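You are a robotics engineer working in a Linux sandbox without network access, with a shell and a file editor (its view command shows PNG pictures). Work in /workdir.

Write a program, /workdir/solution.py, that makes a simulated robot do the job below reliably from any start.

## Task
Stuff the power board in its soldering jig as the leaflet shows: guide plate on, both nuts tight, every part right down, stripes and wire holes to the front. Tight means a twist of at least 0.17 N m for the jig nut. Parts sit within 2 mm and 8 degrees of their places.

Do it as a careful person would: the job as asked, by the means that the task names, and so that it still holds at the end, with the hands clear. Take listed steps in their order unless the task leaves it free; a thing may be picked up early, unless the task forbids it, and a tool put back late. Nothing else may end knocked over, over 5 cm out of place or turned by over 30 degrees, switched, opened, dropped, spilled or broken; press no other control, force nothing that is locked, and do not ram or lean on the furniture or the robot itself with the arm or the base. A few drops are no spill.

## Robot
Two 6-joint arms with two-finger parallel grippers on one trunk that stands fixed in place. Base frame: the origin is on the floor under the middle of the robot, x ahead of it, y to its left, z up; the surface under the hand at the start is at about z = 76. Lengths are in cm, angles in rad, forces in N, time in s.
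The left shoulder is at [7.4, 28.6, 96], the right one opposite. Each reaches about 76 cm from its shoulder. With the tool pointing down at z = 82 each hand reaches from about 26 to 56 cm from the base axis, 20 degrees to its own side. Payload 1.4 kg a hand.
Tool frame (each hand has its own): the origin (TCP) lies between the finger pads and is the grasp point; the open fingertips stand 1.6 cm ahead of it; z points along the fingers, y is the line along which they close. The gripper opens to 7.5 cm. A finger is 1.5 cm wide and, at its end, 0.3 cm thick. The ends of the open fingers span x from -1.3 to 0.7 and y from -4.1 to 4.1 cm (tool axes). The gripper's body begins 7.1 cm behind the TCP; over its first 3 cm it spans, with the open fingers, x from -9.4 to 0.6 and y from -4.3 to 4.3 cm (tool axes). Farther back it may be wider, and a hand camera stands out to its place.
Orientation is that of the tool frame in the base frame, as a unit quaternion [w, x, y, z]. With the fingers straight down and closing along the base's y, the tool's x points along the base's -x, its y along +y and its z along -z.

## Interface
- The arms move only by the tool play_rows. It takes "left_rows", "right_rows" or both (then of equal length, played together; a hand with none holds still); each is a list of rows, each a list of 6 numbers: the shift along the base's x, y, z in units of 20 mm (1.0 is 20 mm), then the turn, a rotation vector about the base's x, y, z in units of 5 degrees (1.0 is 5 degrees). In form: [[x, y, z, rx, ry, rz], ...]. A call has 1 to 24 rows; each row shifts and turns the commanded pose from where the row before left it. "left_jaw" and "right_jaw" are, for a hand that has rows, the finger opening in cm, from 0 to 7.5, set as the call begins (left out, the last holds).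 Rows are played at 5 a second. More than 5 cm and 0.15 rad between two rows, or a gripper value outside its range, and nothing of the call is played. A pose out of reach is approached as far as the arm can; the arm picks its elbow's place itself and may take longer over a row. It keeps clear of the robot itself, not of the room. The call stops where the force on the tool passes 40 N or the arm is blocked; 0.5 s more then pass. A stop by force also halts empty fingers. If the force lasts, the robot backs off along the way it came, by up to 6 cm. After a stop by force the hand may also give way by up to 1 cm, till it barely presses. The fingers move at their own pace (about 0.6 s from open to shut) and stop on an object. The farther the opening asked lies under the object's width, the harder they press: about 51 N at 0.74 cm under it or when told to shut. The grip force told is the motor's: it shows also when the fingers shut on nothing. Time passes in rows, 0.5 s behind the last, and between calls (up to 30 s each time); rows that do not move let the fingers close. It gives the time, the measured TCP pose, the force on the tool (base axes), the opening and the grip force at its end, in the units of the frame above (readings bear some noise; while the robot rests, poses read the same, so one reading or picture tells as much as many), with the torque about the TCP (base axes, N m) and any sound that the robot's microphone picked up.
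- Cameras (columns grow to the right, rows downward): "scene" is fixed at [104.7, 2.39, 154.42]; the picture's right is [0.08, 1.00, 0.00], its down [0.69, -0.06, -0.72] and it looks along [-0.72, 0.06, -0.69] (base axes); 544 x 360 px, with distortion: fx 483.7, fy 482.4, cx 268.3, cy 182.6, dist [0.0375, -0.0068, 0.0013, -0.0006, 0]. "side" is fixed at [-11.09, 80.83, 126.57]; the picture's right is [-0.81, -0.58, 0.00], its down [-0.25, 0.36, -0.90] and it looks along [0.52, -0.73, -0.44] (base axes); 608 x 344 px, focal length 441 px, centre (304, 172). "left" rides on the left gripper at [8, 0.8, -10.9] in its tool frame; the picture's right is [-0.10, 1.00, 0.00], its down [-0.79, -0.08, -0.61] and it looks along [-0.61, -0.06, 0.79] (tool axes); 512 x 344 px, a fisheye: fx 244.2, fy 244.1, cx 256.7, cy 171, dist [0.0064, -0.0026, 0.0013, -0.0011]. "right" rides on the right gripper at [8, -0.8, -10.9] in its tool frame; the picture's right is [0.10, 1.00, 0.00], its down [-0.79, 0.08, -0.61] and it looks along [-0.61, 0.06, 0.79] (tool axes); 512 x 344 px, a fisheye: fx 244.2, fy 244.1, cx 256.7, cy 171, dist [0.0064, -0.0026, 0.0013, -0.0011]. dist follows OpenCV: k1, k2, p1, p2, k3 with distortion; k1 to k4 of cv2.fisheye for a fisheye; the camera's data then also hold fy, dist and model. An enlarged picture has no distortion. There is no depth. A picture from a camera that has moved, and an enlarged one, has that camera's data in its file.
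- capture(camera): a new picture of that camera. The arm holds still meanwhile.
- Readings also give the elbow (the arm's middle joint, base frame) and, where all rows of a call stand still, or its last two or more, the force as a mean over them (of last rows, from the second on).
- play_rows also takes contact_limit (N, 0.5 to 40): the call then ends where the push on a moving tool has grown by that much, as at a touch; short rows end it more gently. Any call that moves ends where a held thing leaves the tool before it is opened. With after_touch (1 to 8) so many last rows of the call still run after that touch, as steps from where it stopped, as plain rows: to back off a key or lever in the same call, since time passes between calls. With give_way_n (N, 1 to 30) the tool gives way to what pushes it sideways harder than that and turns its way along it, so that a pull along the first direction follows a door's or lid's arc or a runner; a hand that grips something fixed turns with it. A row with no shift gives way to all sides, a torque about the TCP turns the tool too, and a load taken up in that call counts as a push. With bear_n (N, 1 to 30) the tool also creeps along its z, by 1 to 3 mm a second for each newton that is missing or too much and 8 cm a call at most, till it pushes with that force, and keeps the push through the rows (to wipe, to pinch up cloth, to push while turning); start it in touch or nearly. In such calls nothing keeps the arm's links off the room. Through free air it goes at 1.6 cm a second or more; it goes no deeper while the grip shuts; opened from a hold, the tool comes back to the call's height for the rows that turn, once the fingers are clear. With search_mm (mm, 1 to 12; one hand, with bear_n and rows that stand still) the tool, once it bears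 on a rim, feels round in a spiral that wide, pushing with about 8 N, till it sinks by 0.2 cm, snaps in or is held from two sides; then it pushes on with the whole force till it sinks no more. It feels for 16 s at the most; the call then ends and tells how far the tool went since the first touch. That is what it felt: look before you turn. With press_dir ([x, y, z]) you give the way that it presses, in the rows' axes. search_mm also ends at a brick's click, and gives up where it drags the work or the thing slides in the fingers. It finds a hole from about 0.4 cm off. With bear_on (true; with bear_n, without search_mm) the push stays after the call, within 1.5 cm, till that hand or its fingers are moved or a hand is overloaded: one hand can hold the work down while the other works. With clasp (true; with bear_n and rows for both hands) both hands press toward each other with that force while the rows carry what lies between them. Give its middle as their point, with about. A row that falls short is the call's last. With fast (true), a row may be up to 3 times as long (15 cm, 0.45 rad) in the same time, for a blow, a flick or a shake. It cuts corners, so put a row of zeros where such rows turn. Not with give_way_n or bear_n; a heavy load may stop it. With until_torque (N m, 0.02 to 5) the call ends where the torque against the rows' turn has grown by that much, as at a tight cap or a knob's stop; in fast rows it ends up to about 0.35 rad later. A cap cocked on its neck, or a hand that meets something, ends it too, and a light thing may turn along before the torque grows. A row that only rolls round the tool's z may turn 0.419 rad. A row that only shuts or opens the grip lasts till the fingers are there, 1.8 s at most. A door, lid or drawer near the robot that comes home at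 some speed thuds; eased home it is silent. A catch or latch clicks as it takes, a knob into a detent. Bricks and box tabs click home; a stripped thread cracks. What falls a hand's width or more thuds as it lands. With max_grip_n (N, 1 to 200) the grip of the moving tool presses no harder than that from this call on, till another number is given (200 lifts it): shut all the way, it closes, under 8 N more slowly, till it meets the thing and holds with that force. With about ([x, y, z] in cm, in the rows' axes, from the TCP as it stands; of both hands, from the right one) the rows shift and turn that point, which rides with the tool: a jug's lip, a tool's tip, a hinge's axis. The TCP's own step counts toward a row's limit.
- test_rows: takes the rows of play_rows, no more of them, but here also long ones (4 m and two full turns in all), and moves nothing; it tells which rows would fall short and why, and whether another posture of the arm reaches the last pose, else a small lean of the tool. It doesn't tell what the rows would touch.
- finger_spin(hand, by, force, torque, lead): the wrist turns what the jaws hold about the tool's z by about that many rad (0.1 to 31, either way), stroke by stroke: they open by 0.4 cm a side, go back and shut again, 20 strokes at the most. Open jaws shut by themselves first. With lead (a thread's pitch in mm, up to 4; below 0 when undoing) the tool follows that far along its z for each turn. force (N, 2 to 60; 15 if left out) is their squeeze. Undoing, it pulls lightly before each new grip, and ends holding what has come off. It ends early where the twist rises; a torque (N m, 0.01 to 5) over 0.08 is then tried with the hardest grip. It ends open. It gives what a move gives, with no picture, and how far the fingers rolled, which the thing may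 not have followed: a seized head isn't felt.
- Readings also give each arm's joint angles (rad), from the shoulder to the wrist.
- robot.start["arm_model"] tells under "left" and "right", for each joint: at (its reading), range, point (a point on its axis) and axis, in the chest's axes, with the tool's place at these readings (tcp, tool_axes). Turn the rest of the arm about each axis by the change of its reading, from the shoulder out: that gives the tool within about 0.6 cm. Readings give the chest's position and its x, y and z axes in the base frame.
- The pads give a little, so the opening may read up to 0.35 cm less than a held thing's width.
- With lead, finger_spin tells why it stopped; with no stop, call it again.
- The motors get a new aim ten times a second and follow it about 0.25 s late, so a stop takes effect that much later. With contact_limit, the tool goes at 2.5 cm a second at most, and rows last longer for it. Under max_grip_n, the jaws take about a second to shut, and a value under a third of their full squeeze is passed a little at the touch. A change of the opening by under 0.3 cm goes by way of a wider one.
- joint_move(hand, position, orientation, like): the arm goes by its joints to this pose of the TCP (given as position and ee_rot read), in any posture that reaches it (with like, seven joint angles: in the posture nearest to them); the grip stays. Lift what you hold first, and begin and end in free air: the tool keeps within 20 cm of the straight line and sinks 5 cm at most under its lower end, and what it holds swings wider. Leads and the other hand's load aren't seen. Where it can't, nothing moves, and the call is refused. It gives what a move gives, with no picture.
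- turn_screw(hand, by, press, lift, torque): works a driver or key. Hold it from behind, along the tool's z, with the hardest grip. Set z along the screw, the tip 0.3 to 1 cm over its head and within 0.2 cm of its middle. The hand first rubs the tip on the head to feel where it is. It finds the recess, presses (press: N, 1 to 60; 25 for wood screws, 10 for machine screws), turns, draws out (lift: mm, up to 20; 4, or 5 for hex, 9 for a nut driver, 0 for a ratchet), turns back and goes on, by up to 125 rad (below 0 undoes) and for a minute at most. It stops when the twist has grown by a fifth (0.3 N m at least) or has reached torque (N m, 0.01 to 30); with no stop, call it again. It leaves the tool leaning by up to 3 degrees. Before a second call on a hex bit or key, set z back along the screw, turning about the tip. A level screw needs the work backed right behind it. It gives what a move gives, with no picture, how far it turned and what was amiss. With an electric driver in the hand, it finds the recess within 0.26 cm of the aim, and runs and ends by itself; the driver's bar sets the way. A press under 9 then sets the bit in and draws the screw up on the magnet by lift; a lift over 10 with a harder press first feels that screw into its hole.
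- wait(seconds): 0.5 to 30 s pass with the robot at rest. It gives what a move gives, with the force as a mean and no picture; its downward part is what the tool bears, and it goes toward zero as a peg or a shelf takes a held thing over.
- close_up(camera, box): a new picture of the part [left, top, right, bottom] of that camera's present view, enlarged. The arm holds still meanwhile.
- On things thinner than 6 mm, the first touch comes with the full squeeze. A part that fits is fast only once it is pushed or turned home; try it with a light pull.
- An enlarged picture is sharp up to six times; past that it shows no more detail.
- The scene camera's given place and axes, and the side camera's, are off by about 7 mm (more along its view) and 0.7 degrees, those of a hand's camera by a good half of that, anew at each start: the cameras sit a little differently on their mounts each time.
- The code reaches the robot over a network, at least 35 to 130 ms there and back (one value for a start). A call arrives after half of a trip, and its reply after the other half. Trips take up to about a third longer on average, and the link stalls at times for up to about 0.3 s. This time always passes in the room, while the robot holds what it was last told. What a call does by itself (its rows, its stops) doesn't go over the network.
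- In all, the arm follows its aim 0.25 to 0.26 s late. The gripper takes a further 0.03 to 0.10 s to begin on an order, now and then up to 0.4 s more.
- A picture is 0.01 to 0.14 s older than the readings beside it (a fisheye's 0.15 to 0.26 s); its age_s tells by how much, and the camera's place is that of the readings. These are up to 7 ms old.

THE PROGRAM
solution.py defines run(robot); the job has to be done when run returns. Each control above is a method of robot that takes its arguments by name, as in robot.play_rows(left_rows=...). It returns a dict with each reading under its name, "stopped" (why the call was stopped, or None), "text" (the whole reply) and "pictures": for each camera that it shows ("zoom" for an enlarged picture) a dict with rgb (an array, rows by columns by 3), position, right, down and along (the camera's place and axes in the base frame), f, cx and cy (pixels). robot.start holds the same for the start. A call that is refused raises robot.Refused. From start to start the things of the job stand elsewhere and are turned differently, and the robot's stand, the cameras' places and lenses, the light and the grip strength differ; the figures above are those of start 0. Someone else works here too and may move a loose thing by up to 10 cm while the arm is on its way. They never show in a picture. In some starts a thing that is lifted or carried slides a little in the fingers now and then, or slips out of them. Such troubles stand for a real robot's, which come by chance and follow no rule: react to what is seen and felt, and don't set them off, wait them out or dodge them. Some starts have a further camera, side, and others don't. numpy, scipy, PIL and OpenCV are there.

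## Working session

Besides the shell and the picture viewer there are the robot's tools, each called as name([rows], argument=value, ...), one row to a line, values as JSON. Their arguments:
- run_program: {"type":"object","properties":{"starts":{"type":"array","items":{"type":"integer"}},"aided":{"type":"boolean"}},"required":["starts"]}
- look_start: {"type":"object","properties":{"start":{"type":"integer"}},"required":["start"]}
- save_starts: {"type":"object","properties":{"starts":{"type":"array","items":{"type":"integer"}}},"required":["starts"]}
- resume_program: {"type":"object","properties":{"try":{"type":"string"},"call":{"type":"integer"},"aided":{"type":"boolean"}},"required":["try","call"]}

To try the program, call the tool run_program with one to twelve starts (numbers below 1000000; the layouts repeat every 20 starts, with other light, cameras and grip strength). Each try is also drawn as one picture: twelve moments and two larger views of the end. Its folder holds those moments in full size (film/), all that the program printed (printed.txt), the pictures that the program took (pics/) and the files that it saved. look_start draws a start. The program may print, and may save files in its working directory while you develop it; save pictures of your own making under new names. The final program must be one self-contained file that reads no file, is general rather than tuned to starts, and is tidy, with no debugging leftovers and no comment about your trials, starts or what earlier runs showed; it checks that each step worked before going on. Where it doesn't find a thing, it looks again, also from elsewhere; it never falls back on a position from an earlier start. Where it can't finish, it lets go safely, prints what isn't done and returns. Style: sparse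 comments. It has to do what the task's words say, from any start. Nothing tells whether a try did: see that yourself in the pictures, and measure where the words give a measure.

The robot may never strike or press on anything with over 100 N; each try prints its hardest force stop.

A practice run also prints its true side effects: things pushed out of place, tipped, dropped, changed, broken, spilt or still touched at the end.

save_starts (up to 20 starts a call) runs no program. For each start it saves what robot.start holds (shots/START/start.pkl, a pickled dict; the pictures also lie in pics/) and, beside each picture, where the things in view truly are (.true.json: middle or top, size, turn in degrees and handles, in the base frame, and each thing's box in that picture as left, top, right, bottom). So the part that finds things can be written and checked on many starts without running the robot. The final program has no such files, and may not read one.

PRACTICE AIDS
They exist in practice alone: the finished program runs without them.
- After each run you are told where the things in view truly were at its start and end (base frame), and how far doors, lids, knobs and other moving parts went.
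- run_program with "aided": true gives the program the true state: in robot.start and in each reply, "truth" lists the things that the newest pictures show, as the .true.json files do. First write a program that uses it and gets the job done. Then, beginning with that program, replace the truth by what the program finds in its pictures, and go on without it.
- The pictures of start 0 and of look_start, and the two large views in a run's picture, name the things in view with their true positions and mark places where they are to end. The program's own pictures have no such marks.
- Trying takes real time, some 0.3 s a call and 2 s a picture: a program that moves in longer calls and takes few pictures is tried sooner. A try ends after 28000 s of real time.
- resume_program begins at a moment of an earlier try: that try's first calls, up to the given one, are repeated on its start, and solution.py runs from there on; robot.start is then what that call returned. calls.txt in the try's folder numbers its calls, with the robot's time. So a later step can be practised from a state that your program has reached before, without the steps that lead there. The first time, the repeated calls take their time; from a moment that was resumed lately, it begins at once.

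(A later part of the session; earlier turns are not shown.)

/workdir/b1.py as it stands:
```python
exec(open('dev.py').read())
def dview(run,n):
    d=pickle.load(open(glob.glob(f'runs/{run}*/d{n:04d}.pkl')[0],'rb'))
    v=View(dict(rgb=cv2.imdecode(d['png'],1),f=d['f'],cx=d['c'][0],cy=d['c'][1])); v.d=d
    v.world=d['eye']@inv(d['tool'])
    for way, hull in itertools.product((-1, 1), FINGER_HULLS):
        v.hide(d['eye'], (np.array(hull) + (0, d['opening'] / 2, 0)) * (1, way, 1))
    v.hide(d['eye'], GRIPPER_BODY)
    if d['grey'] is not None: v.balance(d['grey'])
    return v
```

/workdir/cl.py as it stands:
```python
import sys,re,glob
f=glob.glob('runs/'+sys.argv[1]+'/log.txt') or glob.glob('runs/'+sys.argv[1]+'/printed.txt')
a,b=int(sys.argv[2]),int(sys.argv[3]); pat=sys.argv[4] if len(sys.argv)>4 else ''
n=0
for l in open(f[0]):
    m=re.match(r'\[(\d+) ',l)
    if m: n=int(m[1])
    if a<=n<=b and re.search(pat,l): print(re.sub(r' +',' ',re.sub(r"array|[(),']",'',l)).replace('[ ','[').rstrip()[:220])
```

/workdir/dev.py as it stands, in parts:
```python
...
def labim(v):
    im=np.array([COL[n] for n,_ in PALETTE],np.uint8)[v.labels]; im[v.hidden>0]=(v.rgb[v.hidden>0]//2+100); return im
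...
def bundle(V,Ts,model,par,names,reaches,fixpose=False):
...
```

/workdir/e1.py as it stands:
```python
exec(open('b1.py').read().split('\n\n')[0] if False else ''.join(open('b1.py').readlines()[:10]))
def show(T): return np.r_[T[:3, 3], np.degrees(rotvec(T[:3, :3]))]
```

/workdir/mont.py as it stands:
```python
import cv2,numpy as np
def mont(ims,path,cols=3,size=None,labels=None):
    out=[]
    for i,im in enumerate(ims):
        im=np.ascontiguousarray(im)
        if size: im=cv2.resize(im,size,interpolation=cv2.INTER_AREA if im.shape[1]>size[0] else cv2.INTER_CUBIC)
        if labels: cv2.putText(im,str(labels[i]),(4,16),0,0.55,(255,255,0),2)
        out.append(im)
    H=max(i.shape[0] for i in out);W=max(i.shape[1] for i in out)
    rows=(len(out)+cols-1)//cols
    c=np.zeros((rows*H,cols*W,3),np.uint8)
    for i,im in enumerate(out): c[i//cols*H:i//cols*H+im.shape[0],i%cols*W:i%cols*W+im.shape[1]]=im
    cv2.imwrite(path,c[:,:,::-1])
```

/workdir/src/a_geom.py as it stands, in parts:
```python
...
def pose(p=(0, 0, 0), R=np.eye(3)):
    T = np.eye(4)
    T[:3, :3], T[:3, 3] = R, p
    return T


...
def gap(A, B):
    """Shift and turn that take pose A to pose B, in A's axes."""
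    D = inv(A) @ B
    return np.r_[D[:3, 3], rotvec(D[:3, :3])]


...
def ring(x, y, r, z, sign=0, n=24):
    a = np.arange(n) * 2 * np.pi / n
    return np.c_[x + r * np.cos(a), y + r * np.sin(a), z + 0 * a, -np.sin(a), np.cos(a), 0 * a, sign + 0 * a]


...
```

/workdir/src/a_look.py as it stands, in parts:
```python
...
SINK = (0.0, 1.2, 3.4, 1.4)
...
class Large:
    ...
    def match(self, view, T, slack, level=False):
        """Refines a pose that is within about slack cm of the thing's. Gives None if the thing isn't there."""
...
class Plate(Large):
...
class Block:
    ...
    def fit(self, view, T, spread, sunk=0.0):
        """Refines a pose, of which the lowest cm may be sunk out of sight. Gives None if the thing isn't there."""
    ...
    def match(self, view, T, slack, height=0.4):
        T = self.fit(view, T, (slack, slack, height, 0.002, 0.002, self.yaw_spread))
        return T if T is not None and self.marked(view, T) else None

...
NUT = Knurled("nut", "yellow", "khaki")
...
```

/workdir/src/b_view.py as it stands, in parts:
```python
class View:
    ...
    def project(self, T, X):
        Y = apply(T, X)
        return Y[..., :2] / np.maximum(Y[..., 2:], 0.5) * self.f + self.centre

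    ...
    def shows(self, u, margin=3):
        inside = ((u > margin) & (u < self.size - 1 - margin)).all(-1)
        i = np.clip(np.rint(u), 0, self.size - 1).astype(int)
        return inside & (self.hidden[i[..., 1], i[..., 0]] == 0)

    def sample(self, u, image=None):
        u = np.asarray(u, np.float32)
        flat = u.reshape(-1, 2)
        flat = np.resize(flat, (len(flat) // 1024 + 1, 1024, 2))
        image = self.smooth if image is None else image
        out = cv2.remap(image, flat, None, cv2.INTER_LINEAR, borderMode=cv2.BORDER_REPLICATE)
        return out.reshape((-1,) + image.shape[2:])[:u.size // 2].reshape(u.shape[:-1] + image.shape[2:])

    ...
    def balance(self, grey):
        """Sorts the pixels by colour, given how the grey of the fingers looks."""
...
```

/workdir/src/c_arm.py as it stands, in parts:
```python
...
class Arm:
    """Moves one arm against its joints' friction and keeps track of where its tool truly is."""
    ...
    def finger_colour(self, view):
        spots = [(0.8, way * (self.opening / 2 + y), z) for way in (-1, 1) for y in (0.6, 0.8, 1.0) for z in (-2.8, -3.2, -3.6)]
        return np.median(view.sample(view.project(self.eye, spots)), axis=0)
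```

View /workdir/v/a.png

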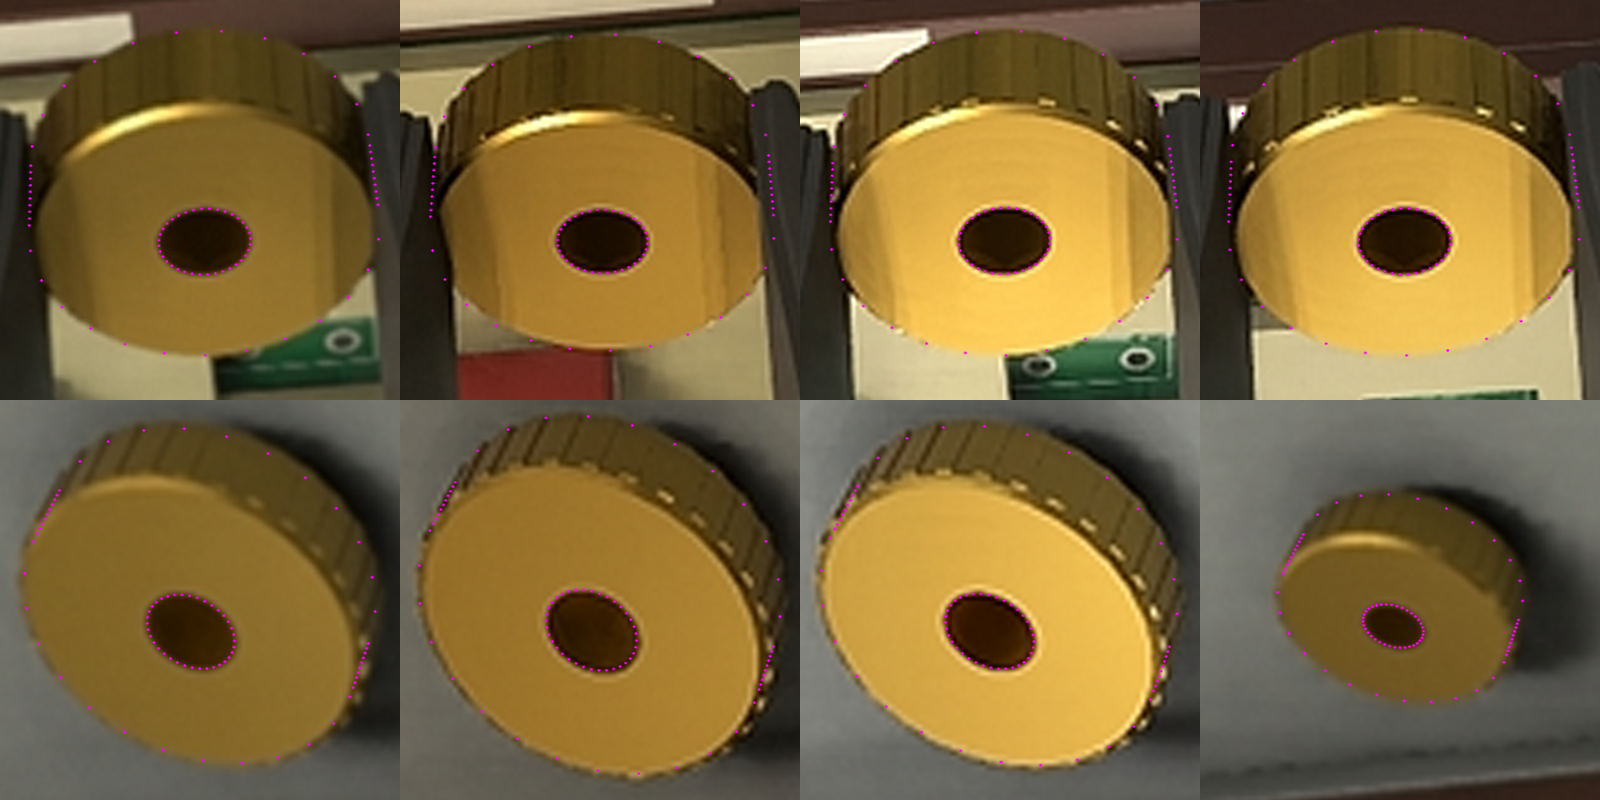

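```bash
cd /workdir && cat > f5.py <<'E'
exec(open('e1.py').read())
V={};Ts={}
P=Plate(); P.blocks.append((*SINK,1.9))
for run in ('020_start0','020_start1','020_start2','020_start3','020_start7'):
    for f in sorted(glob.glob(f'runs/{run}/d*.pkl')):
        n=int(f[-8:-4])
        if not 64<n<128: continue
        v=dview(run,n)
        if len(v.d['blocks'])<2: continue
        T=P.match(v,v.d['world']@v.d['plate'],0.3)
        if T is None or v.points<250: continue
        for x in (-4,4):
            N=T@pose((x,-10.6,-1.5))
            if N[2,3]>3 and v.shows(v.project(N,ring(0,0,1.3,0)[:,:3]),4).all():
                F=NUT.fit(v,N,(.5,.5,.01,.002,.002,.002))
                if F is not None and norm(gap(N,F))<0.4: V[run,n,x]=v; Ts[run,n,x]=F; v.P=T
print(len(V))
for k,T in Ts.items(): print(k,gap(V[k].P,T)[:3].round(2),round(V[k].f/T[2,3]),end='; ')
print()
def model(p,eye,k=None):
    top=ring(0,0,p['rt'],p['zt'],0,48); foot=ring(0,0,p['rb'],p['zb'],0,48)
    a=np.arctan2(eye[1],eye[0]); c=np.cos(np.arctan2(top[:,1],top[:,0])-a)
    return np.vstack([top[c<-0.25],foot[c>0.3],ring(0,0,p['rh'],0,1,24)])
par=dict(rt=1.2,zt=-0.05,rb=1.25,zb=-0.8,rh=0.32)
for it in range(3):
    for k in Ts: 
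        N=V[k].P@pose(gap(V[k].P,Ts[k])[:3]*[1,1,0]+[0,0,-1.5]); Ts[k],_=V[k].fit(N,lambda e:model(par,e),(.3,.3,.002,.001,.001,.001),(2,1.5))
    bundle(V,Ts,model,par,['rt','rb','zb','rh'],(2,1.5),True)
e=np.array([(*gap(Ts[k],V[k].fit(Ts[k],lambda e:model(par,e),(1,1,1,.001,.001,.001),(3,2,1.5,1.5))[0])[:3],V[k].f/Ts[k][2,3]) for k in Ts]); print(e.mean(0),e.std(0)); print(e[e[:,3]>16])
for run,ns in (('020_start3',(93,95,98,129)),('020_start1',(93,95,101,110)),('020_start7',(93,95,100,109,157))):
    for n in ns:
        v=dview(run,n); T=v.d['marks'][0][0]
        print(run,n,[gap(T,v.fit(T,lambda e:model(par,e),(1,1,1,t,.001,.001),(4,3,2,1.5,1.5))[0]).round(2)[:4]*[1,1,1,57] for t in (.001,.05)])
E
python f5.py
```

```text
68
('020_start0', 75, -4) [ -4.04 -10.63  -1.5 ] 21; ('020_start0', 75, 4) [  3.98 -10.62  -1.5 ] 20; ('020_start0', 78, -4) [ -4.03 -10.66  -1.5 ] 11; ('020_start0', 78, 4) [  3.93 -10.64  -1.5 ] 11; ('020_start0', 80, -4) [ -4.03 -10.63  -1.5 ] 16; ('020_start0', 80, 4) [  3.99 -10.63  -1.5 ] 17; ('020_start0', 82, -4) [ -4.03 -10.65  -1.5 ] 11; ('020_start0', 82, 4) [  3.96 -10.68  -1.5 ] 13; ('020_start0', 84, -4) [ -4.04 -10.63  -1.5 ] 12; ('020_start0', 84, 4) [  3.95 -10.63  -1.5 ] 11; ('020_start0', 86, 4) [  3.99 -10.69  -1.5 ] 11; ('020_start0', 99, -4) [ -4.03 -10.62  -1.5 ] 22; ('020_start0', 105, -4) [ -4.01 -10.65  -1.5 ] 27; ('020_start0', 114, -4) [ -4.01 -10.65  -1.5 ] 27; ('020_start0', 119, -4) [ -4.01 -10.65  -1.5 ] 27; ('020_start0', 126, -4) [ -3.95 -10.57  -1.5 ] 23; ('020_start1', 67, -4) [ -3.99 -10.69  -1.5 ] 11; ('020_start1', 67, 4) [  3.98 -10.67  -1.5 ] 11; ('020_start1', 69, -4) [ -3.98 -10.66  -1.5 ] 16; ('020_start1', 69, 4) [  4.01 -10.65  -1.5 ] 17; ('020_start1', 71, -4) [ -3.99 -10.7   -1.5 ] 11; ('020_start1',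 71, 4) [  4.02 -10.69  -1.5 ] 14; ('020_start1', 73, -4) [ -3.99 -10.66  -1.5 ] 13; ('020_start1', 73, 4) [  4.01 -10.65  -1.5 ] 12; ('020_start1', 76, -4) [ -3.96 -10.66  -1.5 ] 10; ('020_start1', 76, 4) [  4.03 -10.68  -1.5 ] 10; ('020_start1', 85, 4) [  4.03 -10.68  -1.5 ] 10; ('020_start2', 79, -4) [ -3.97 -10.65  -1.5 ] 21; ('020_start2', 79, 4) [  4.05 -10.64  -1.5 ] 20; ('020_start2', 82, -4) [ -3.97 -10.67  -1.5 ] 12; ('020_start2', 82, 4) [  4.04 -10.64  -1.5 ] 12; ('020_start2', 84, -4) [ -3.96 -10.65  -1.5 ] 17; ('020_start2', 84, 4) [  4.04 -10.64  -1.5 ] 17; ('020_start2', 86, -4) [ -3.96 -10.68  -1.5 ] 12; ('020_start2', 86, 4) [  4.04 -10.66  -1.5 ] 14; ('020_start2', 88, -4) [ -3.96 -10.65  -1.5 ] 14; ('020_start2', 88, 4) [  4.03 -10.65  -1.5 ] 12; ('020_start2', 90, 4) [  4.05 -10.69  -1.5 ] 11; ('020_start2', 101, -4) [ -3.96 -10.64  -1.5 ] 23; ('020_start2', 107, -4) [ -3.95 -10.64  -1.5 ] 26; ('020_start2', 114, -4) [ -3.98 -10.6   -1.5 ] 23; ('020_start2', 117, 4) [  4.   -10.65  -1.5 ] 11; ('020_start3', 72, -4) [ -3.94 -10.64  -1.5 ] 21; ('020_start3', 72, 4) [  4.08 -10.59  -1.5 ] 20; ('020_start3', 75, -4) [ -3.94 -10.66  -1.5 ] 10; ('020_start3', 75, 4) [  4.07 -10.61  -1.5 ] 10; ('020_start3', 77, -4) [ -3.92 -10.63  -1.5 ] 15; ('020_start3', 77, 4) [  4.06 -10.59  -1.5 ] 16; ('020_start3', 79, -4) [ -3.93 -10.67  -1.5 ] 10; ('020_start3', 79, 4) [  4.07 -10.65  -1.5 ] 12; ('020_start3', 81, -4) [ -3.94 -10.63  -1.5 ] 12; ('020_start3', 81, 4) [  4.05 -10.59  -1.5 ] 11; ('020_start3', 84, -4) [ -3.87 -10.65  -1.5 ] 10; ('020_start3', 84, 4) [  4.1  -10.63  -1.5 ] 10; ('020_start3', 93, 4) [  4.08 -10.59  -1.5 ] 26; ('020_start7', 73, -4) [ -3.96 -10.61  -1.5 ] 21; ('020_start7', 73, 4) [  4.07 -10.59  -1.5 ] 20; ('020_start7', 76, -4) [ -3.94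 -10.65  -1.5 ] 11; ('020_start7', 76, 4) [  4.06 -10.59  -1.5 ] 11; ('020_start7', 78, -4) [ -3.93 -10.62  -1.5 ] 15; ('020_start7', 78, 4) [  4.05 -10.59  -1.5 ] 16; ('020_start7', 80, -4) [ -3.95 -10.69  -1.5 ] 11; ('020_start7', 80, 4) [  4.06 -10.64  -1.5 ] 13; ('020_start7', 82, -4) [ -3.94 -10.62  -1.5 ] 12; ('020_start7', 82, 4) [  4.06 -10.58  -1.5 ] 11; ('020_start7', 85, -4) [ -3.9  -10.63  -1.5 ] 10; ('020_start7', 85, 4) [  4.07 -10.59  -1.5 ] 10; ('020_start7', 93, 4) [  4.07 -10.59  -1.5 ] 26; 
2 0.174 0.93
1.5 0.164 0.945
{'rt': 1.226, 'zt': -0.05, 'rb': 1.248, 'zb': -0.852, 'rh': 0.317}
2 0.162 0.934
1.5 0.156 0.949
{'rt': 1.228, 'zt': -0.05, 'rb': 1.247, 'zb': -0.859, 'rh': 0.316}
2 0.161 0.932
1.5 0.156 0.947
{'rt': 1.228, 'zt': -0.05, 'rb': 1.246, 'zb': -0.861, 'rh': 0.316}
[ 0.023  0.008 -0.077 15.241] [0.081 0.082 0.32  5.288]
[[ 0.043  0.015  0.23  21.174]
 [ 0.322 -0.056 -1.159 20.48 ]
 [ 0.006 -0.048  0.092 16.141]
 [ 0.006  0.008 -0.016 16.5  ]
 [ 0.014  0.019 -0.046 22.054]
 [-0.004 -0.005  0.01  26.803]
 [-0.004 -0.006  0.012 27.146]
 [-0.003 -0.005  0.01  26.986]
 [ 0.009  0.014 -0.042 23.342]
 [ 0.01  -0.028  0.057 16.069]
 [ 0.011  0.016 -0.033 17.095]
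 [-0.018 -0.008 -0.088 20.729]
 [ 0.313 -0.047 -1.093 20.044]
 [ 0.    -0.036  0.059 17.068]
 [ 0.005  0.005 -0.008 17.32 ]
 [ 0.009  0.012 -0.032 22.838]
 [-0.003 -0.004  0.007 26.039]
 [ 0.008  0.012 -0.037 23.102]
 [-0.012 -0.003 -0.052 21.083]
 [ 0.185 -0.018 -0.718 20.238]
 [ 0.023  0.036 -0.071 16.4  ]
 [-0.035 -0.042  0.073 26.3  ]
 [-0.153 -0.008 -0.703 21.145]
 [ 0.157 -0.004 -0.598 20.363]
 [ 0.006  0.008 -0.015 16.112]
 [ 0.    -0.     0.    26.366]]
020_start3 93 [array([ 0.  ,  0.21, -0.2 ,  0.  ]), array([ 0.01,  0.26, -0.26,  1.14])]
020_start3 95 [array([ 0.01,  0.25, -0.24,  0.  ]), array([ 0.01,  0.29, -0.28,  1.14])]
020_start3 98 [array([ 0.  ,  0.23, -0.22,  0.  ]), array([ 0.01,  0.27, -0.26,  1.14])]
020_start3 129 [array([ 0.01,  0.26, -0.24,  0.  ]), array([ 0.01,  0.34, -0.32,  1.71])]
020_start1 93 [array([ 0.02,  0.29, -0.28,  0.  ]), array([ 0.02,  0.29, -0.28,  0.  ])]
020_start1 95 [array([ 0.03,  0.29, -0.28,  0.  ]), array([ 0.03,  0.31, -0.3 ,  0.57])]
020_start1 101 [array([ 0.03,  0.29, -0.26,  0.  ]), array([ 0.03,  0.31, -0.29,  0.57])]
020_start1 110 [array([ 0.02,  0.27, -0.25,  0.  ]), array([ 0.03,  0.3 , -0.28,  0.57])]
020_start7 93 [array([ 0.01,  0.26, -0.26,  0.  ]), array([ 0.01,  0.3 , -0.31,  1.14])]
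020_start7 95 [array([ 0.01,  0.28, -0.27,  0.  ]), array([ 0.02,  0.33, -0.34,  1.14])]
020_start7 100 [array([ 0.01,  0.25, -0.25,  0.  ]), array([ 0.01,  0.29, -0.29,  1.14])]
020_start7 109 [array([ 0.01,  0.26, -0.26,  0.  ]), array([ 0.02,  0.31, -0.32,  1.14])]
020_start7 157 [array([ 0.01,  0.24, -0.23,  0.  ]), array([ 0.01,  0.26, -0.26,  0.57])]
```

```bash
cd /workdir && python - <<'E'
import cv2,glob
from mont import mont
fs=sorted(glob.glob('runs/020_start5/o*.jpg'))
fs=[fs[0]]+fs[-6:]
g=[f for f in sorted(glob.glob('runs/020_start2/o*.jpg')) if 115<int(f[-8:-4])<150]
print(g)
ims=[cv2.resize(cv2.imread(f)[:,:,::-1],(400,400),interpolation=cv2.INTER_AREA) for f in fs+g[:9]]
mont(ims,'v/a.png',4)
E
python cl.py 020_start2 114 160 | cut -c1-200
```

```text
['runs/020_start2/o0117.jpg', 'runs/020_start2/o0119.jpg', 'runs/020_start2/o0121.jpg', 'runs/020_start2/o0123.jpg', 'runs/020_start2/o0128.jpg', 'runs/020_start2/o0130.jpg', 'runs/020_start2/o0139.jpg', 'runs/020_start2/o0142.jpg', 'runs/020_start2/o0144.jpg', 'runs/020_start2/o0147.jpg']
[114 174s] observe left [0.14 0.07 0.09 0.04 -0.22 0.11] 363
[114 174s] seated [0.06 0.02 0.04 0.02 0. -0.62]
[114 174s] two-way terminal -7.2 -5.1 np.True_ left 12
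[115 177s] go left [32. 30. 94.] miss [-0.22 -0.02 -0.35 -0.02 0.55 -0.13]
[116 180s] go right [44. -10. 90.5] miss [0.63 0.22 0.12 0.03 -1.76 0.32]
[117 180s] observe right [0.06 0.14 -0.03 0.11 -0.03 -0.01] 438
[118 184s] go right [44. -18. 92.] miss [0.11 0.72 0.22 0.45 -0.28 0.47]
[119 184s] observe right [-0.01 -0.05 -0.05 -0.03 0.09 0.02] 276
[119 184s] take_stock [three [24.91 -8.92 0.15] three [31.69 -8.92 0.17] relay [18.55 -4.34 0.13] relay [24.96 -4.27 -0.08] relay [31.77 -4.28 0.01] small [31.84 0.84 0.22] film [18.5 0.59 -0.03] film
[120 191s] go right [39.33 -14.93 83.41] miss [0.21 0.25 0.44 0.24 -0.64 0.54]
[121 191s] observe right [-0.23 0.03 -0.03 0.04 0.12 0.18] 121
[121 191s] sight_small three-way terminal [24.83 -8.86 0.01 0. 0. 0.2 ]
[122 193s] go right [39.39 -14.84 81.78] miss [-0.01 0.1 0.08 0.17 -0.22 -0.1 ]
[123 193s] observe right [-0.03 0.23 -0.13 -0.01 0.28 -0.34] 83
[123 193s] sight_small three-way terminal [24.63 -8.85 -0.01 0. 0. -0.18]
[124 195s] go right [39.38 -14.64 80.25] miss [-0.17 0.02 -0.2 -0.13 0.18 0.01]
[125 196s] settle True 1 [-0.1 0.07 0.1 0.05 -0.15 0.01]
[126 197s] grip 0 2.29 51.9
[127 199s] go right [39.44 -14.66 86.35] miss [-0.25 -0.12 -0.33 -0.2 0.49 -0.05]
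[128 199s] load three-way terminal [0.01 0.06 -0.07 -1.38 -0.06 0.22] 0.95 84
[129 201s] go right [38.84 -8.55 86.35] miss [0.06 0.09 0.06 -0.25 -0.24 0.03]
[130 201s] load three-way terminal [0. 0.02 -0.02 -0.38 -0.02 0.07] 1.00 81
[130 201s] observe right [-0.04 -0.08 -0.01 -0.08 0.06 0.02] 261
[131 202s] go right [38.82 -8.55 86.35] miss [-0.17 -0.1 -0.22 -0.26 0.65 0.18]
[132 204s] go right [38.82 -8.55 80.94] miss [0.14 0.05 0.12 0.26 -0.16 0.05]
[134 207s] go right [38.65 -8.63 80.55] miss [-0.02 -0.02 -0. -0.04 0.05 -0. ]
[135 208s] grip 4.29 4.31 0.1
[136 210s] go right [38.42 -8.71 83.4 ] miss [0.11 0.02 0.23 0.04 -0.21 -0.08]
[137 213s] go right [32. -30. 94.] miss [-0.23 0.01 -0.21 0.24 0.83 0.44]
[138 217s] go left [38.65 -8.64 83.57] miss [0.57 0.23 0.42 0.15 -1.04 0.73]
[139 217s] observe left [0.05 -0. -0.02 -0.02 -0.02 -0.01] 154
[140 221s] go left [32. 30. 94.] miss [-0.27 -0.32 -0.21 -0.17 0.93 -1.03]
[141 224s] go right [38. -13. 90.] miss [0.11 0.14 -0.07 -0.07 -0.55 -0.18]
[142 224s] observe right [0.11 0.1 0.15 0.24 -0.39 0.08] 362
[143 227s] go right [44. -10. 90.5] miss [0.03 0.1 0.02 0.17 -0.23 0.19]
[144 227s] observe right [0.05 0. -0.08 -0.06 -0.01 -0.03] 437
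[144 227s] take_stock [three [31.69 -8.92 0.17] relay [18.55 -4.34 0.13] relay [24.96 -4.27 -0.08] relay [31.77 -4.28 0.01] small [31.84 0.84 0.22] film [18.5 0.59 -0.03] film [24.96 0.53 0.09] ring [
[145 234s] go right [32. -30. 94.] miss [0.38 -0.13 -0.39 0.22 -0.02 0.03]
[146 238s] go left [36.11 -8.79 83.35] miss [0.49 -0.23 0.41 -0.48 -0.95 0.39]
[147 238s] observe left [-0. -0.04 -0.04 -0.01 0.02 -0.04] 114
[148 242s] go left [32. 30. 94.] miss [-0.2 -0.24 -0.23 -0.15 0.76 -1.09]
[149 244s] go right [38. -13. 90.] miss [0.3 -0.05 0.38 0.01 -1.26 -0.3 ]
[150 244s] observe right [0.11 0.05 0.09 0.19 -0.3 -0.06] 343
[151 248s] go right [40. -3. 91.] miss [0.09 0.25 0.02 -0.1 -0.02 -0.18]
[152 248s] observe right [0. 0.09 -0.09 -0.01 -0.07 0.1 ] 398
[153 252s] go right [44. -10. 90.5] miss [-0.07 0.42 0.46 0.77 -0.43 0.22]
[154 252s] observe right [0.01 -0.1 -0.06 -0.13 0.09 -0.05] 414
[155 257s] go right [31. -18. 91.] miss [0.12 -0.25 -0.5 -0.29 0.78 -0.44]
[156 257s] observe right [-0.05 0.04 -0.02 0.12 -0. 0.15] 273
[157 261s] go right [44. -18. 92.] miss [-0.16 0.13 0.02 -0.17 -0.4 0.28]
[158 261s] observe right [0.01 0. -0.03 0. 0.04 0.03] 298
[159 265s] go right [32. -30. 94.] miss [0.17 -0.08 -0.2 0.2 -0.32 0.51]
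[160 268s] go left [40. 3. 91.] miss [0.07 -0.01 0.17 -0.25 -0.54 0.72]
```

View /workdir/v/a.png

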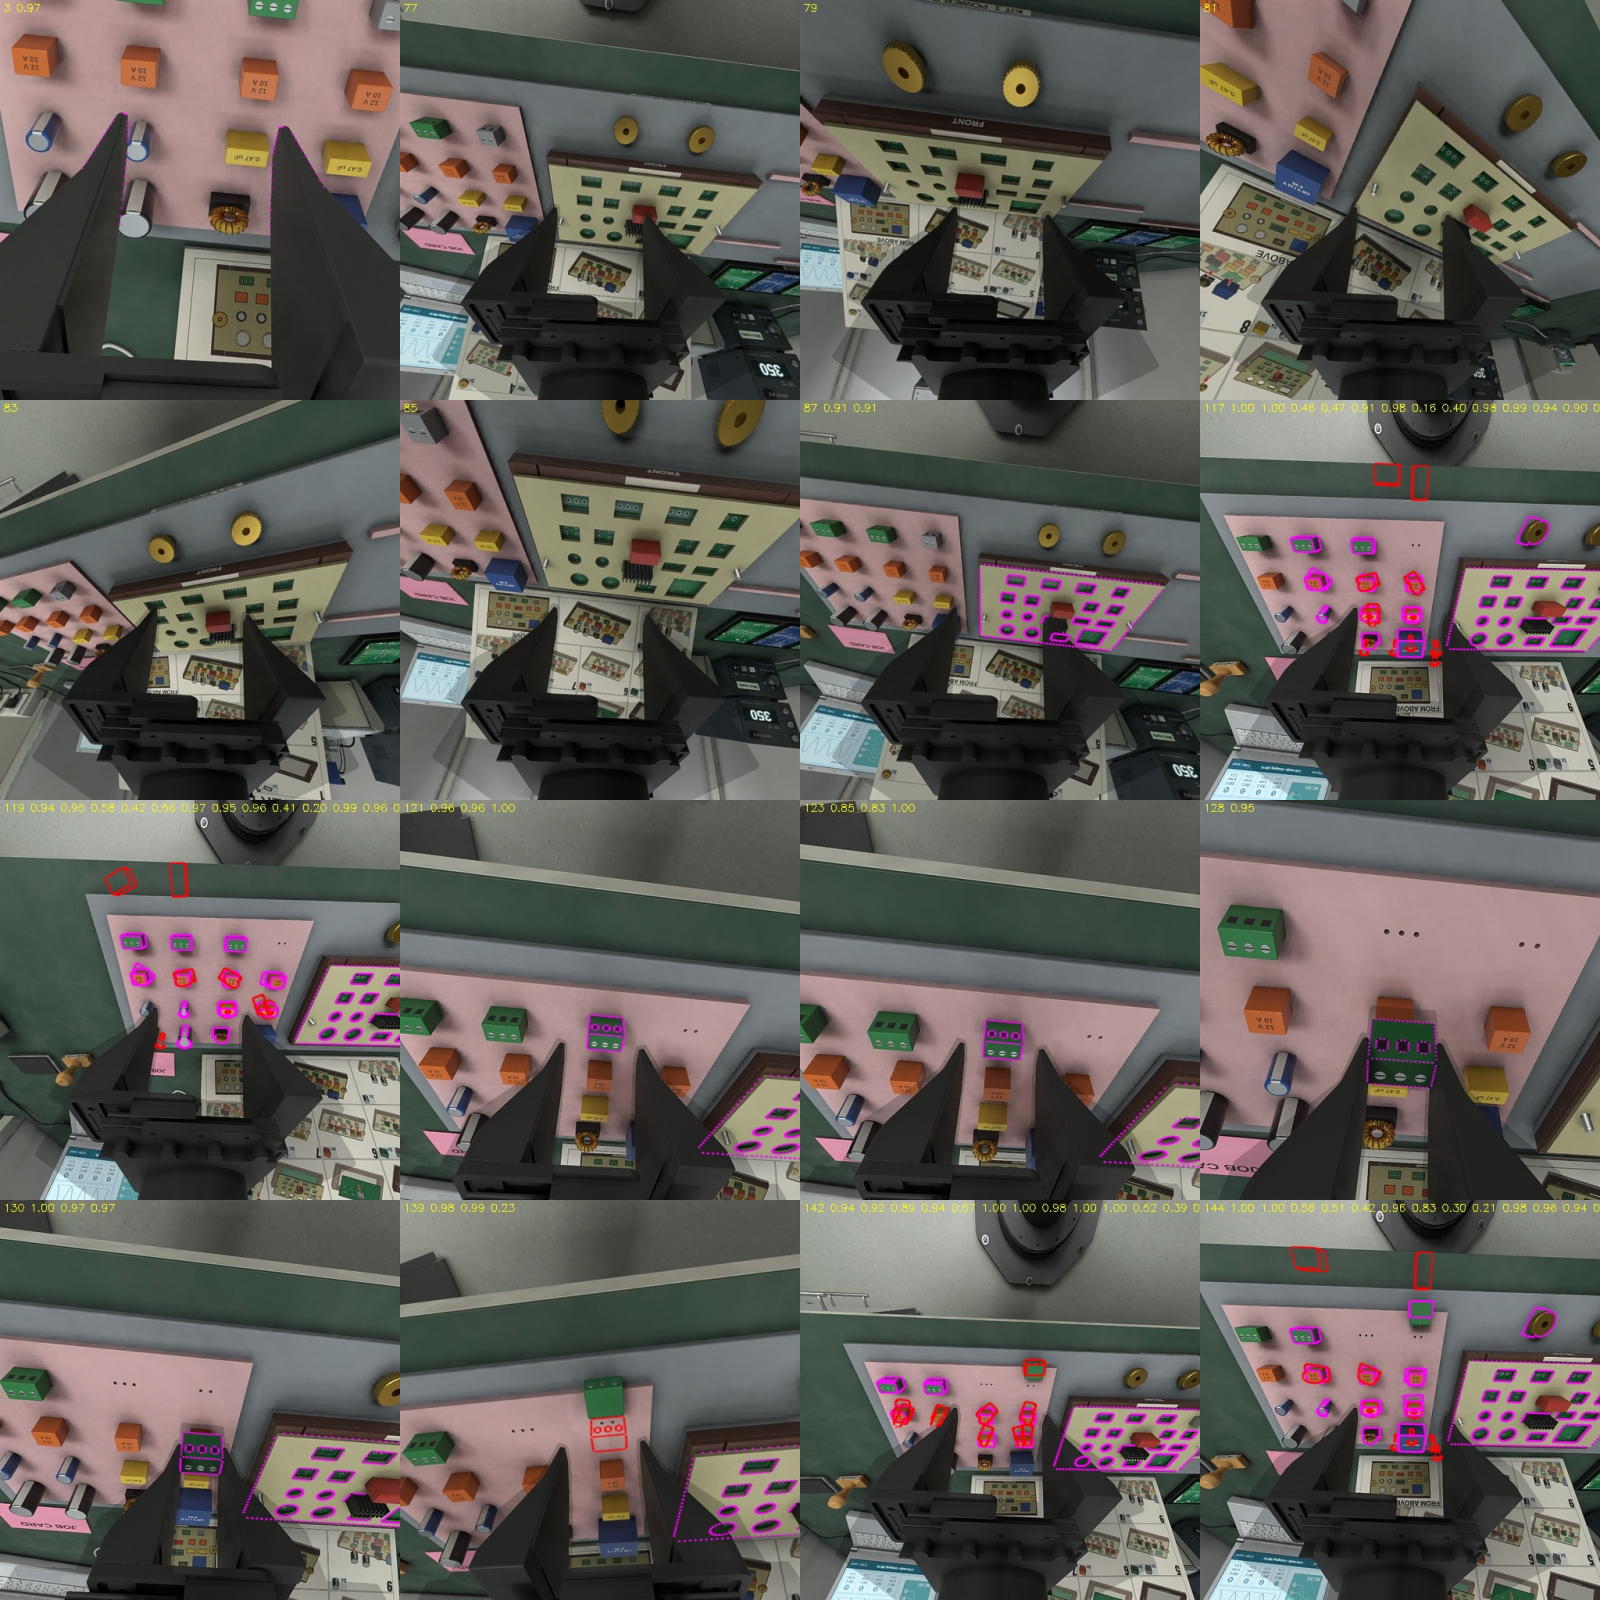

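```bash
cd /workdir && python cl.py 020_start0 100 530 'dipped|pushed|pressed|shaken|seated|np.True_|np.False_|grip 0|CALL' | cut -c1-130
```

```text
[106 159s] dipped [0.25 0.34 0.74] [0.01 0.07 0.89 7.18 -6.08 0.25] F [-7.4 2.3 6. ]
[107 161s] pushed [0.1 0.03 0.59] [-0.12 -0.23 0.74 6.67 -5.76 -0.17] F [5.6 -1.9 9.4]
[108 163s] pressed [0.19 0.09 0.76] [0.16 0.08 0.78 0.12 -0.79 -0.32] F [-7. 4.5 8.7]
[109 167s] shaken [0.13 0.49 0.81] [0.11 0.44 0.83 1.16 -0.57 -0.21] F [6.2 -3.6 3. ]
[120 179s] dipped [0.5 0.56 0.98] [0.27 0.25 1.14 8.08 -6.07 -0.01] F [-6.5 1.8 4.5]
[121 181s] pushed [-0.1 -0.39 0.58] [-0.31 -0.62 0.72 6.21 -5.41 0.47] F [4.1 -1.2 4.4]
[122 183s] pressed [0.05 -0.16 0.14] [0.03 -0.13 0.14 -0.75 -0.34 0.1 ] F [-5.7 3.2 5.3]
[126 187s] seated [0.02 0.03 -0.02 0.02 -0. -0.78]
[126 187s] two-way terminal -7.2 -5.1 np.True_ left 12
[161 248s] dipped [-0.28 0.17 0.7 ] [-0.08 -0.07 0.87 6.2 5.23 -0.01] F [-4.5 -6.6 2.2]
[162 250s] pushed [0.22 -0.51 0.4 ] [0.4 -0.74 0.56 5.9 4.8 0.28] F [7.9 5.1 0.4]
[163 252s] pressed [0.03 -0.13 -0.03] [0.01 -0.13 -0.04 0.1 -0.46 -0.06] F [-2.4 -0.3 7.2]
[167 257s] seated [0.01 -0.12 0.08 0.03 0. 0.43]
[167 257s] three-way terminal -2.4 -5.1 np.True_ right 27
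[182 280s] dipped [-0.21 0.16 0.68] [-0. -0.1 0.86 6.95 5.36 -0.15] F [-3.8 -5.4 4.1]
[183 282s] pushed [0.33 -0.56 -0.08] [0.49 -0.78 0.06 5.91 4.39 0.04] F [7. 5. 4.2]
[184 284s] pressed [0.11 -0.16 -0. ] [0.1 -0.16 -0.01 0.13 -0.34 -0.13] F [0.6 -0.3 6.6]
[188 288s] seated [0.02 -0.14 0.13 0.02 -0. 0.37]
[188 288s] three-way terminal 2.4 -5.1 np.True_ right 15
[211 316s] dipped [-0.29 0.32 0.67] [-0.09 0.06 0.84 6.99 5.29 -0.04] F [-6.7 -6.1 2.6]
[212 318s] pushed [-0.15 0.06 0.48] [0.04 -0.19 0.64 6.55 5.04 0.15] F [7.1 6.1 8.3]
[213 321s] pressed [0.06 -0.12 0.01] [0.06 -0.11 0.01 -0.21 -0.14 -0.21] F [-8.4 -5.8 3.3]
[217 324s] seated [-0.04 -0.07 0.12 0.02 -0. 0.26]
[217 324s] three-way terminal 7.2 -5.1 np.True_ right 12
[239 358s] dipped [0.3 0.23 0.87] [0.1 -0.04 1.04 7.08 -5.57 -0.43] F [-8.5 3.1 8.4]
[240 360s] pushed [0.07 0.01 0.8 ] [-0.13 -0.24 0.96 6.5 -5.38 -0.17] F [5.5 -2. 9.4]
[241 363s] pressed [0.27 0.44 1.16] [0.24 0.41 1.19 0.62 -1.02 -0.43] F [-6.3 2.9 11.1]
[259 381s] dipped [0.39 0.42 0.89] [0.16 0.18 1.06 6.44 -5.86 0.16] F [-7.9 2. 6.6]
[260 383s] pushed [0.32 0.23 0.76] [0.09 -0.02 0.92 6.37 -5.79 0.06] F [5.5 -2.2 9.1]
[261 386s] pressed [0.49 0.55 1.08] [0.44 0.51 1.12 1.04 -1.44 -0.25] F [-8. 4.2 9.6]
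[267 393s] dipped [0.24 0.14 0.74] [0.03 -0.09 0.9 6.12 -5.44 0.1 ] F [-3.7 0.5 4.4]
[268 395s] pushed [-0.11 -0.65 0.22] [-0.3 -0.84 0.36 5.21 -4.88 0.25] F [5.1 -0.2 3.9]
[269 397s] pressed [-0.02 -0.32 0.08] [-0.07 -0.3 0.09 -0.46 -1.22 0.16] F [-5.6 2.7 4.9]
[306 444s] dipped [0.27 0.52 1.03] [0.05 0.21 1.21 8.08 -5.59 0.09] F [-7.3 2.6 7. ]
[307 446s] pushed [-0.05 0.28 0.95] [-0.25 -0. 1.12 7.45 -5.24 0.03] F [3.3 -0.5 8.6]
[308 449s] pressed [0.04 0.39 1.08] [0.02 0.35 1.11 0.92 -0.72 -0.3 ] F [-8.8 3.9 11.1]
[309 452s] shaken [-0.04 1.58 1.18] [-0.05 1.45 1.23 3.7 -0.29 0.1 ] F [8.5 -3.9 3.4]
[321 466s] dipped [0.38 0.57 0.95] [0.14 0.32 1.12 6.54 -6.1 -0.2 ] F [-8.1 1.4 7.6]
[322 468s] pushed [0.16 0.28 0.77] [-0.07 0.02 0.94 6.58 -5.97 -0.1 ] F [4. -2.5 10.9]
[323 470s] pressed [0.33 0.67 1.1 ] [0.27 0.61 1.14 1.41 -1.7 -0.36] F [-7.3 4.2 8.6]
[334 482s] dipped [0.14 0.29 1.04] [-0.08 0.02 1.21 6.96 -5.79 -0.1 ] F [-8.1 2.2 8. ]
[335 484s] pushed [0.04 0.14 0.98] [-0.17 -0.12 1.14 6.67 -5.55 -0.15] F [3.8 -1. 11.2]
[336 486s] pressed [0.09 0.28 1.13] [0.06 0.25 1.15 0.81 -0.96 -0.38] F [-7.7 2.9 10.1]
[337 490s] shaken [-0.16 1.65 1.33] [-0.18 1.51 1.38 3.82 -0.43 0.31] F [4.4 -1.4 3.6]
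[375 540s] dipped [0.24 0.3 0.82] [0.02 0.02 0.99 7.27 -5.78 0.08] F [-2.5 1.2 5.6]
[376 542s] pushed [0.07 -0.01 0.73] [-0.14 -0.26 0.89 6.57 -5.44 -0.15] F [4.2 -1.2 8.7]
[377 544s] pressed [0.05 -0.12 0.16] [0.04 -0.11 0.16 -0.4 -0.33 -0.38] F [-5.8 3.9 3.9]
[378 548s] shaken [-0.03 -0.05 0.18] [-0.03 -0.05 0.18 -0.07 -0.14 -0.3 ] F [7.2 -4.5 1.2]
[379 551s] shaken [-0.03 -0.05 0.18] [-0.03 -0.05 0.18 -0.07 -0.14 -0.3 ] F [4.5 -3.7 0.4]
[383 555s] seated [-0.02 -0.03 0.05 0.03 0. 0.38]
[383 555s] relay -8.0 -2.2 np.True_ left 18
[419 609s] dipped [0.34 0.44 0.98] [0.13 0.19 1.14 6.38 -5.52 -0.18] F [-8.4 2.6 3.9]
[420 611s] pushed [0.15 0.01 0.78] [-0.05 -0.24 0.94 6.48 -5.51 -0.29] F [7. -1.8 6.9]
[421 613s] pressed [0.05 -0.3 0.71] [0.04 -0.28 0.71 -0.88 -0.44 -0.61] F [-8.1 4.6 5.3]
[422 616s] shaken [-0.06 -0.03 0.11] [-0.05 -0.02 0.11 -0.51 0.02 -0.49] F [-2.4 0.8 5.6]
[426 620s] seated [0.03 -0.06 0.08 0.03 0.01 -0.27]
[426 620s] relay -4.4 -2.2 np.True_ left 12
[449 649s] dipped [-0.36 0.31 0.99] [-0.11 0.07 1.17 6.33 6.58 -0.09] F [-7. -5.1 2.8]
[450 651s] pushed [-0.13 -0.04 0.65] [0.1 -0.28 0.82 6.03 6.23 0.18] F [5.1 3.8 7.2]
[451 653s] pressed [0.02 -0.17 0.08] [0.02 -0.16 0.08 -0.4 -0.04 0.24] F [-9. -8.7 2.5]
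[455 657s] seated [0. -0.1 0.13 0.02 -0.01 0.65]
[455 657s] relay 4.4 -2.2 np.True_ right 15
[478 685s] dipped [-0.16 0.17 0.59] [0.04 -0.07 0.75 6.19 5.35 -0.12] F [-5.1 -4. 3. ]
[479 687s] pushed [0.22 -0.4 0.19] [0.41 -0.6 0.33 5.28 4.87 0.03] F [6. 4.7 3.8]
[480 689s] pressed [-0.04 -0.09 0.01] [-0.03 -0.08 0. -0.37 0.12 -0.12] F [-6.1 -5.2 2.1]
[484 693s] seated [-0.04 -0.09 0.16 0.01 -0. 0.4 ]
[484 693s] relay 8.0 -2.2 np.True_ right 12
[502 717s] dipped [-0.21 0.2 0.53] [0.12 -0.17 0.63 8.09 7.36 0.32] F [-8.2 -6.3 2.3]
[503 720s] pushed [0.25 -0.44 -0.23] [0.56 -0.76 -0.12 7.22 7.02 0. ] F [1. 0.8 3.1]
[504 722s] pressed [-0.07 0.02 -0.08] [-0.06 0.02 -0.08 -0.02 0.35 -0.11] F [-5.2 -4.6 6.1]
[508 726s] seated [0.03 -0.05 0.12 0. 0. 0.36]
[508 726s] small capacitor 4.4 1.0 np.True_ right 21
[522 747s] dipped [-0.32 0.33 1.02] [0.07 -0.05 1.13 8.51 8.63 0.03] F [-7.9 -6.5 4.9]
[523 749s] pushed [0.13 -0.27 0.59] [0.47 -0.59 0.69 7.14 7.65 -0.22] F [2.4 -0.4 4.2]
[524 751s] pressed [-0.03 -0.08 -0. ] [-0.01 -0.05 -0. -0.74 0.51 -0.14] F [1.1 -1.8 8.2]
[528 756s] seated [0.02 -0.04 0.09 0. 0. 0.33]
[528 756s] small capacitor 7.8 1.0 np.True_ right 15
```

```bash
cd /workdir && cat > f6.py <<'E'
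exec(open('e1.py').read())
ims=[]
for run,n in (('020_start5',77),('020_start5',79),('020_start5',87),('020_start2',117)):
    v=dview(run,n); s=Arm.__new__(Arm); s.eye=v.d['eye']; s.opening=v.d['opening']; g=v.d['grey']; f=s.finger_colour(v); print(g,f)
    v.balance(g*f.mean()/g.mean()); ims+=[v.rgb,labim(v)]
    T=v.world@v.d['plate']; u=v.project(T,[(0,-3.6,0),(5,-3.6,0),(-5,-3.6,0)]); print(v.sample(u,v.tint).round(2).tolist())
mont([cv2.resize(i,(400,400)) for i in ims],'v/a.png',4)
E
python f6.py
```

```text
[49.161 49.729 46.79 ] [34.851 35.426 33.127]
[[0.03999999910593033, 0.20000000298023224, 0.23999999463558197], [0.029999999329447746, 0.1899999976158142, 0.25999999046325684], [0.029999999329447746, 0.18000000715255737, 0.25999999046325684]]
[49.161 49.729 46.79 ] [21.57  22.382 19.655]
[[0.029999999329447746, 0.1899999976158142, 0.3100000023841858], [0.019999999552965164, 0.1899999976158142, 0.25], [0.029999999329447746, 0.1899999976158142, 0.3199999928474426]]
[49.161 49.729 46.79 ] [33.918 34.358 32.395]
[[0.03999999910593033, 0.1899999976158142, 0.25], [0.029999999329447746, 0.1899999976158142, 0.25999999046325684], [0.019999999552965164, 0.17000000178813934, 0.25]]
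[49.151 50.046 48.683] [47.556 48.195 46.416]
[[0.05999999865889549, 0.23000000417232513, 0.1899999976158142], [0.03999999910593033, 0.2199999988079071, 0.23999999463558197], [0.03999999910593033, 0.2199999988079071, 0.23000000417232513]]
```

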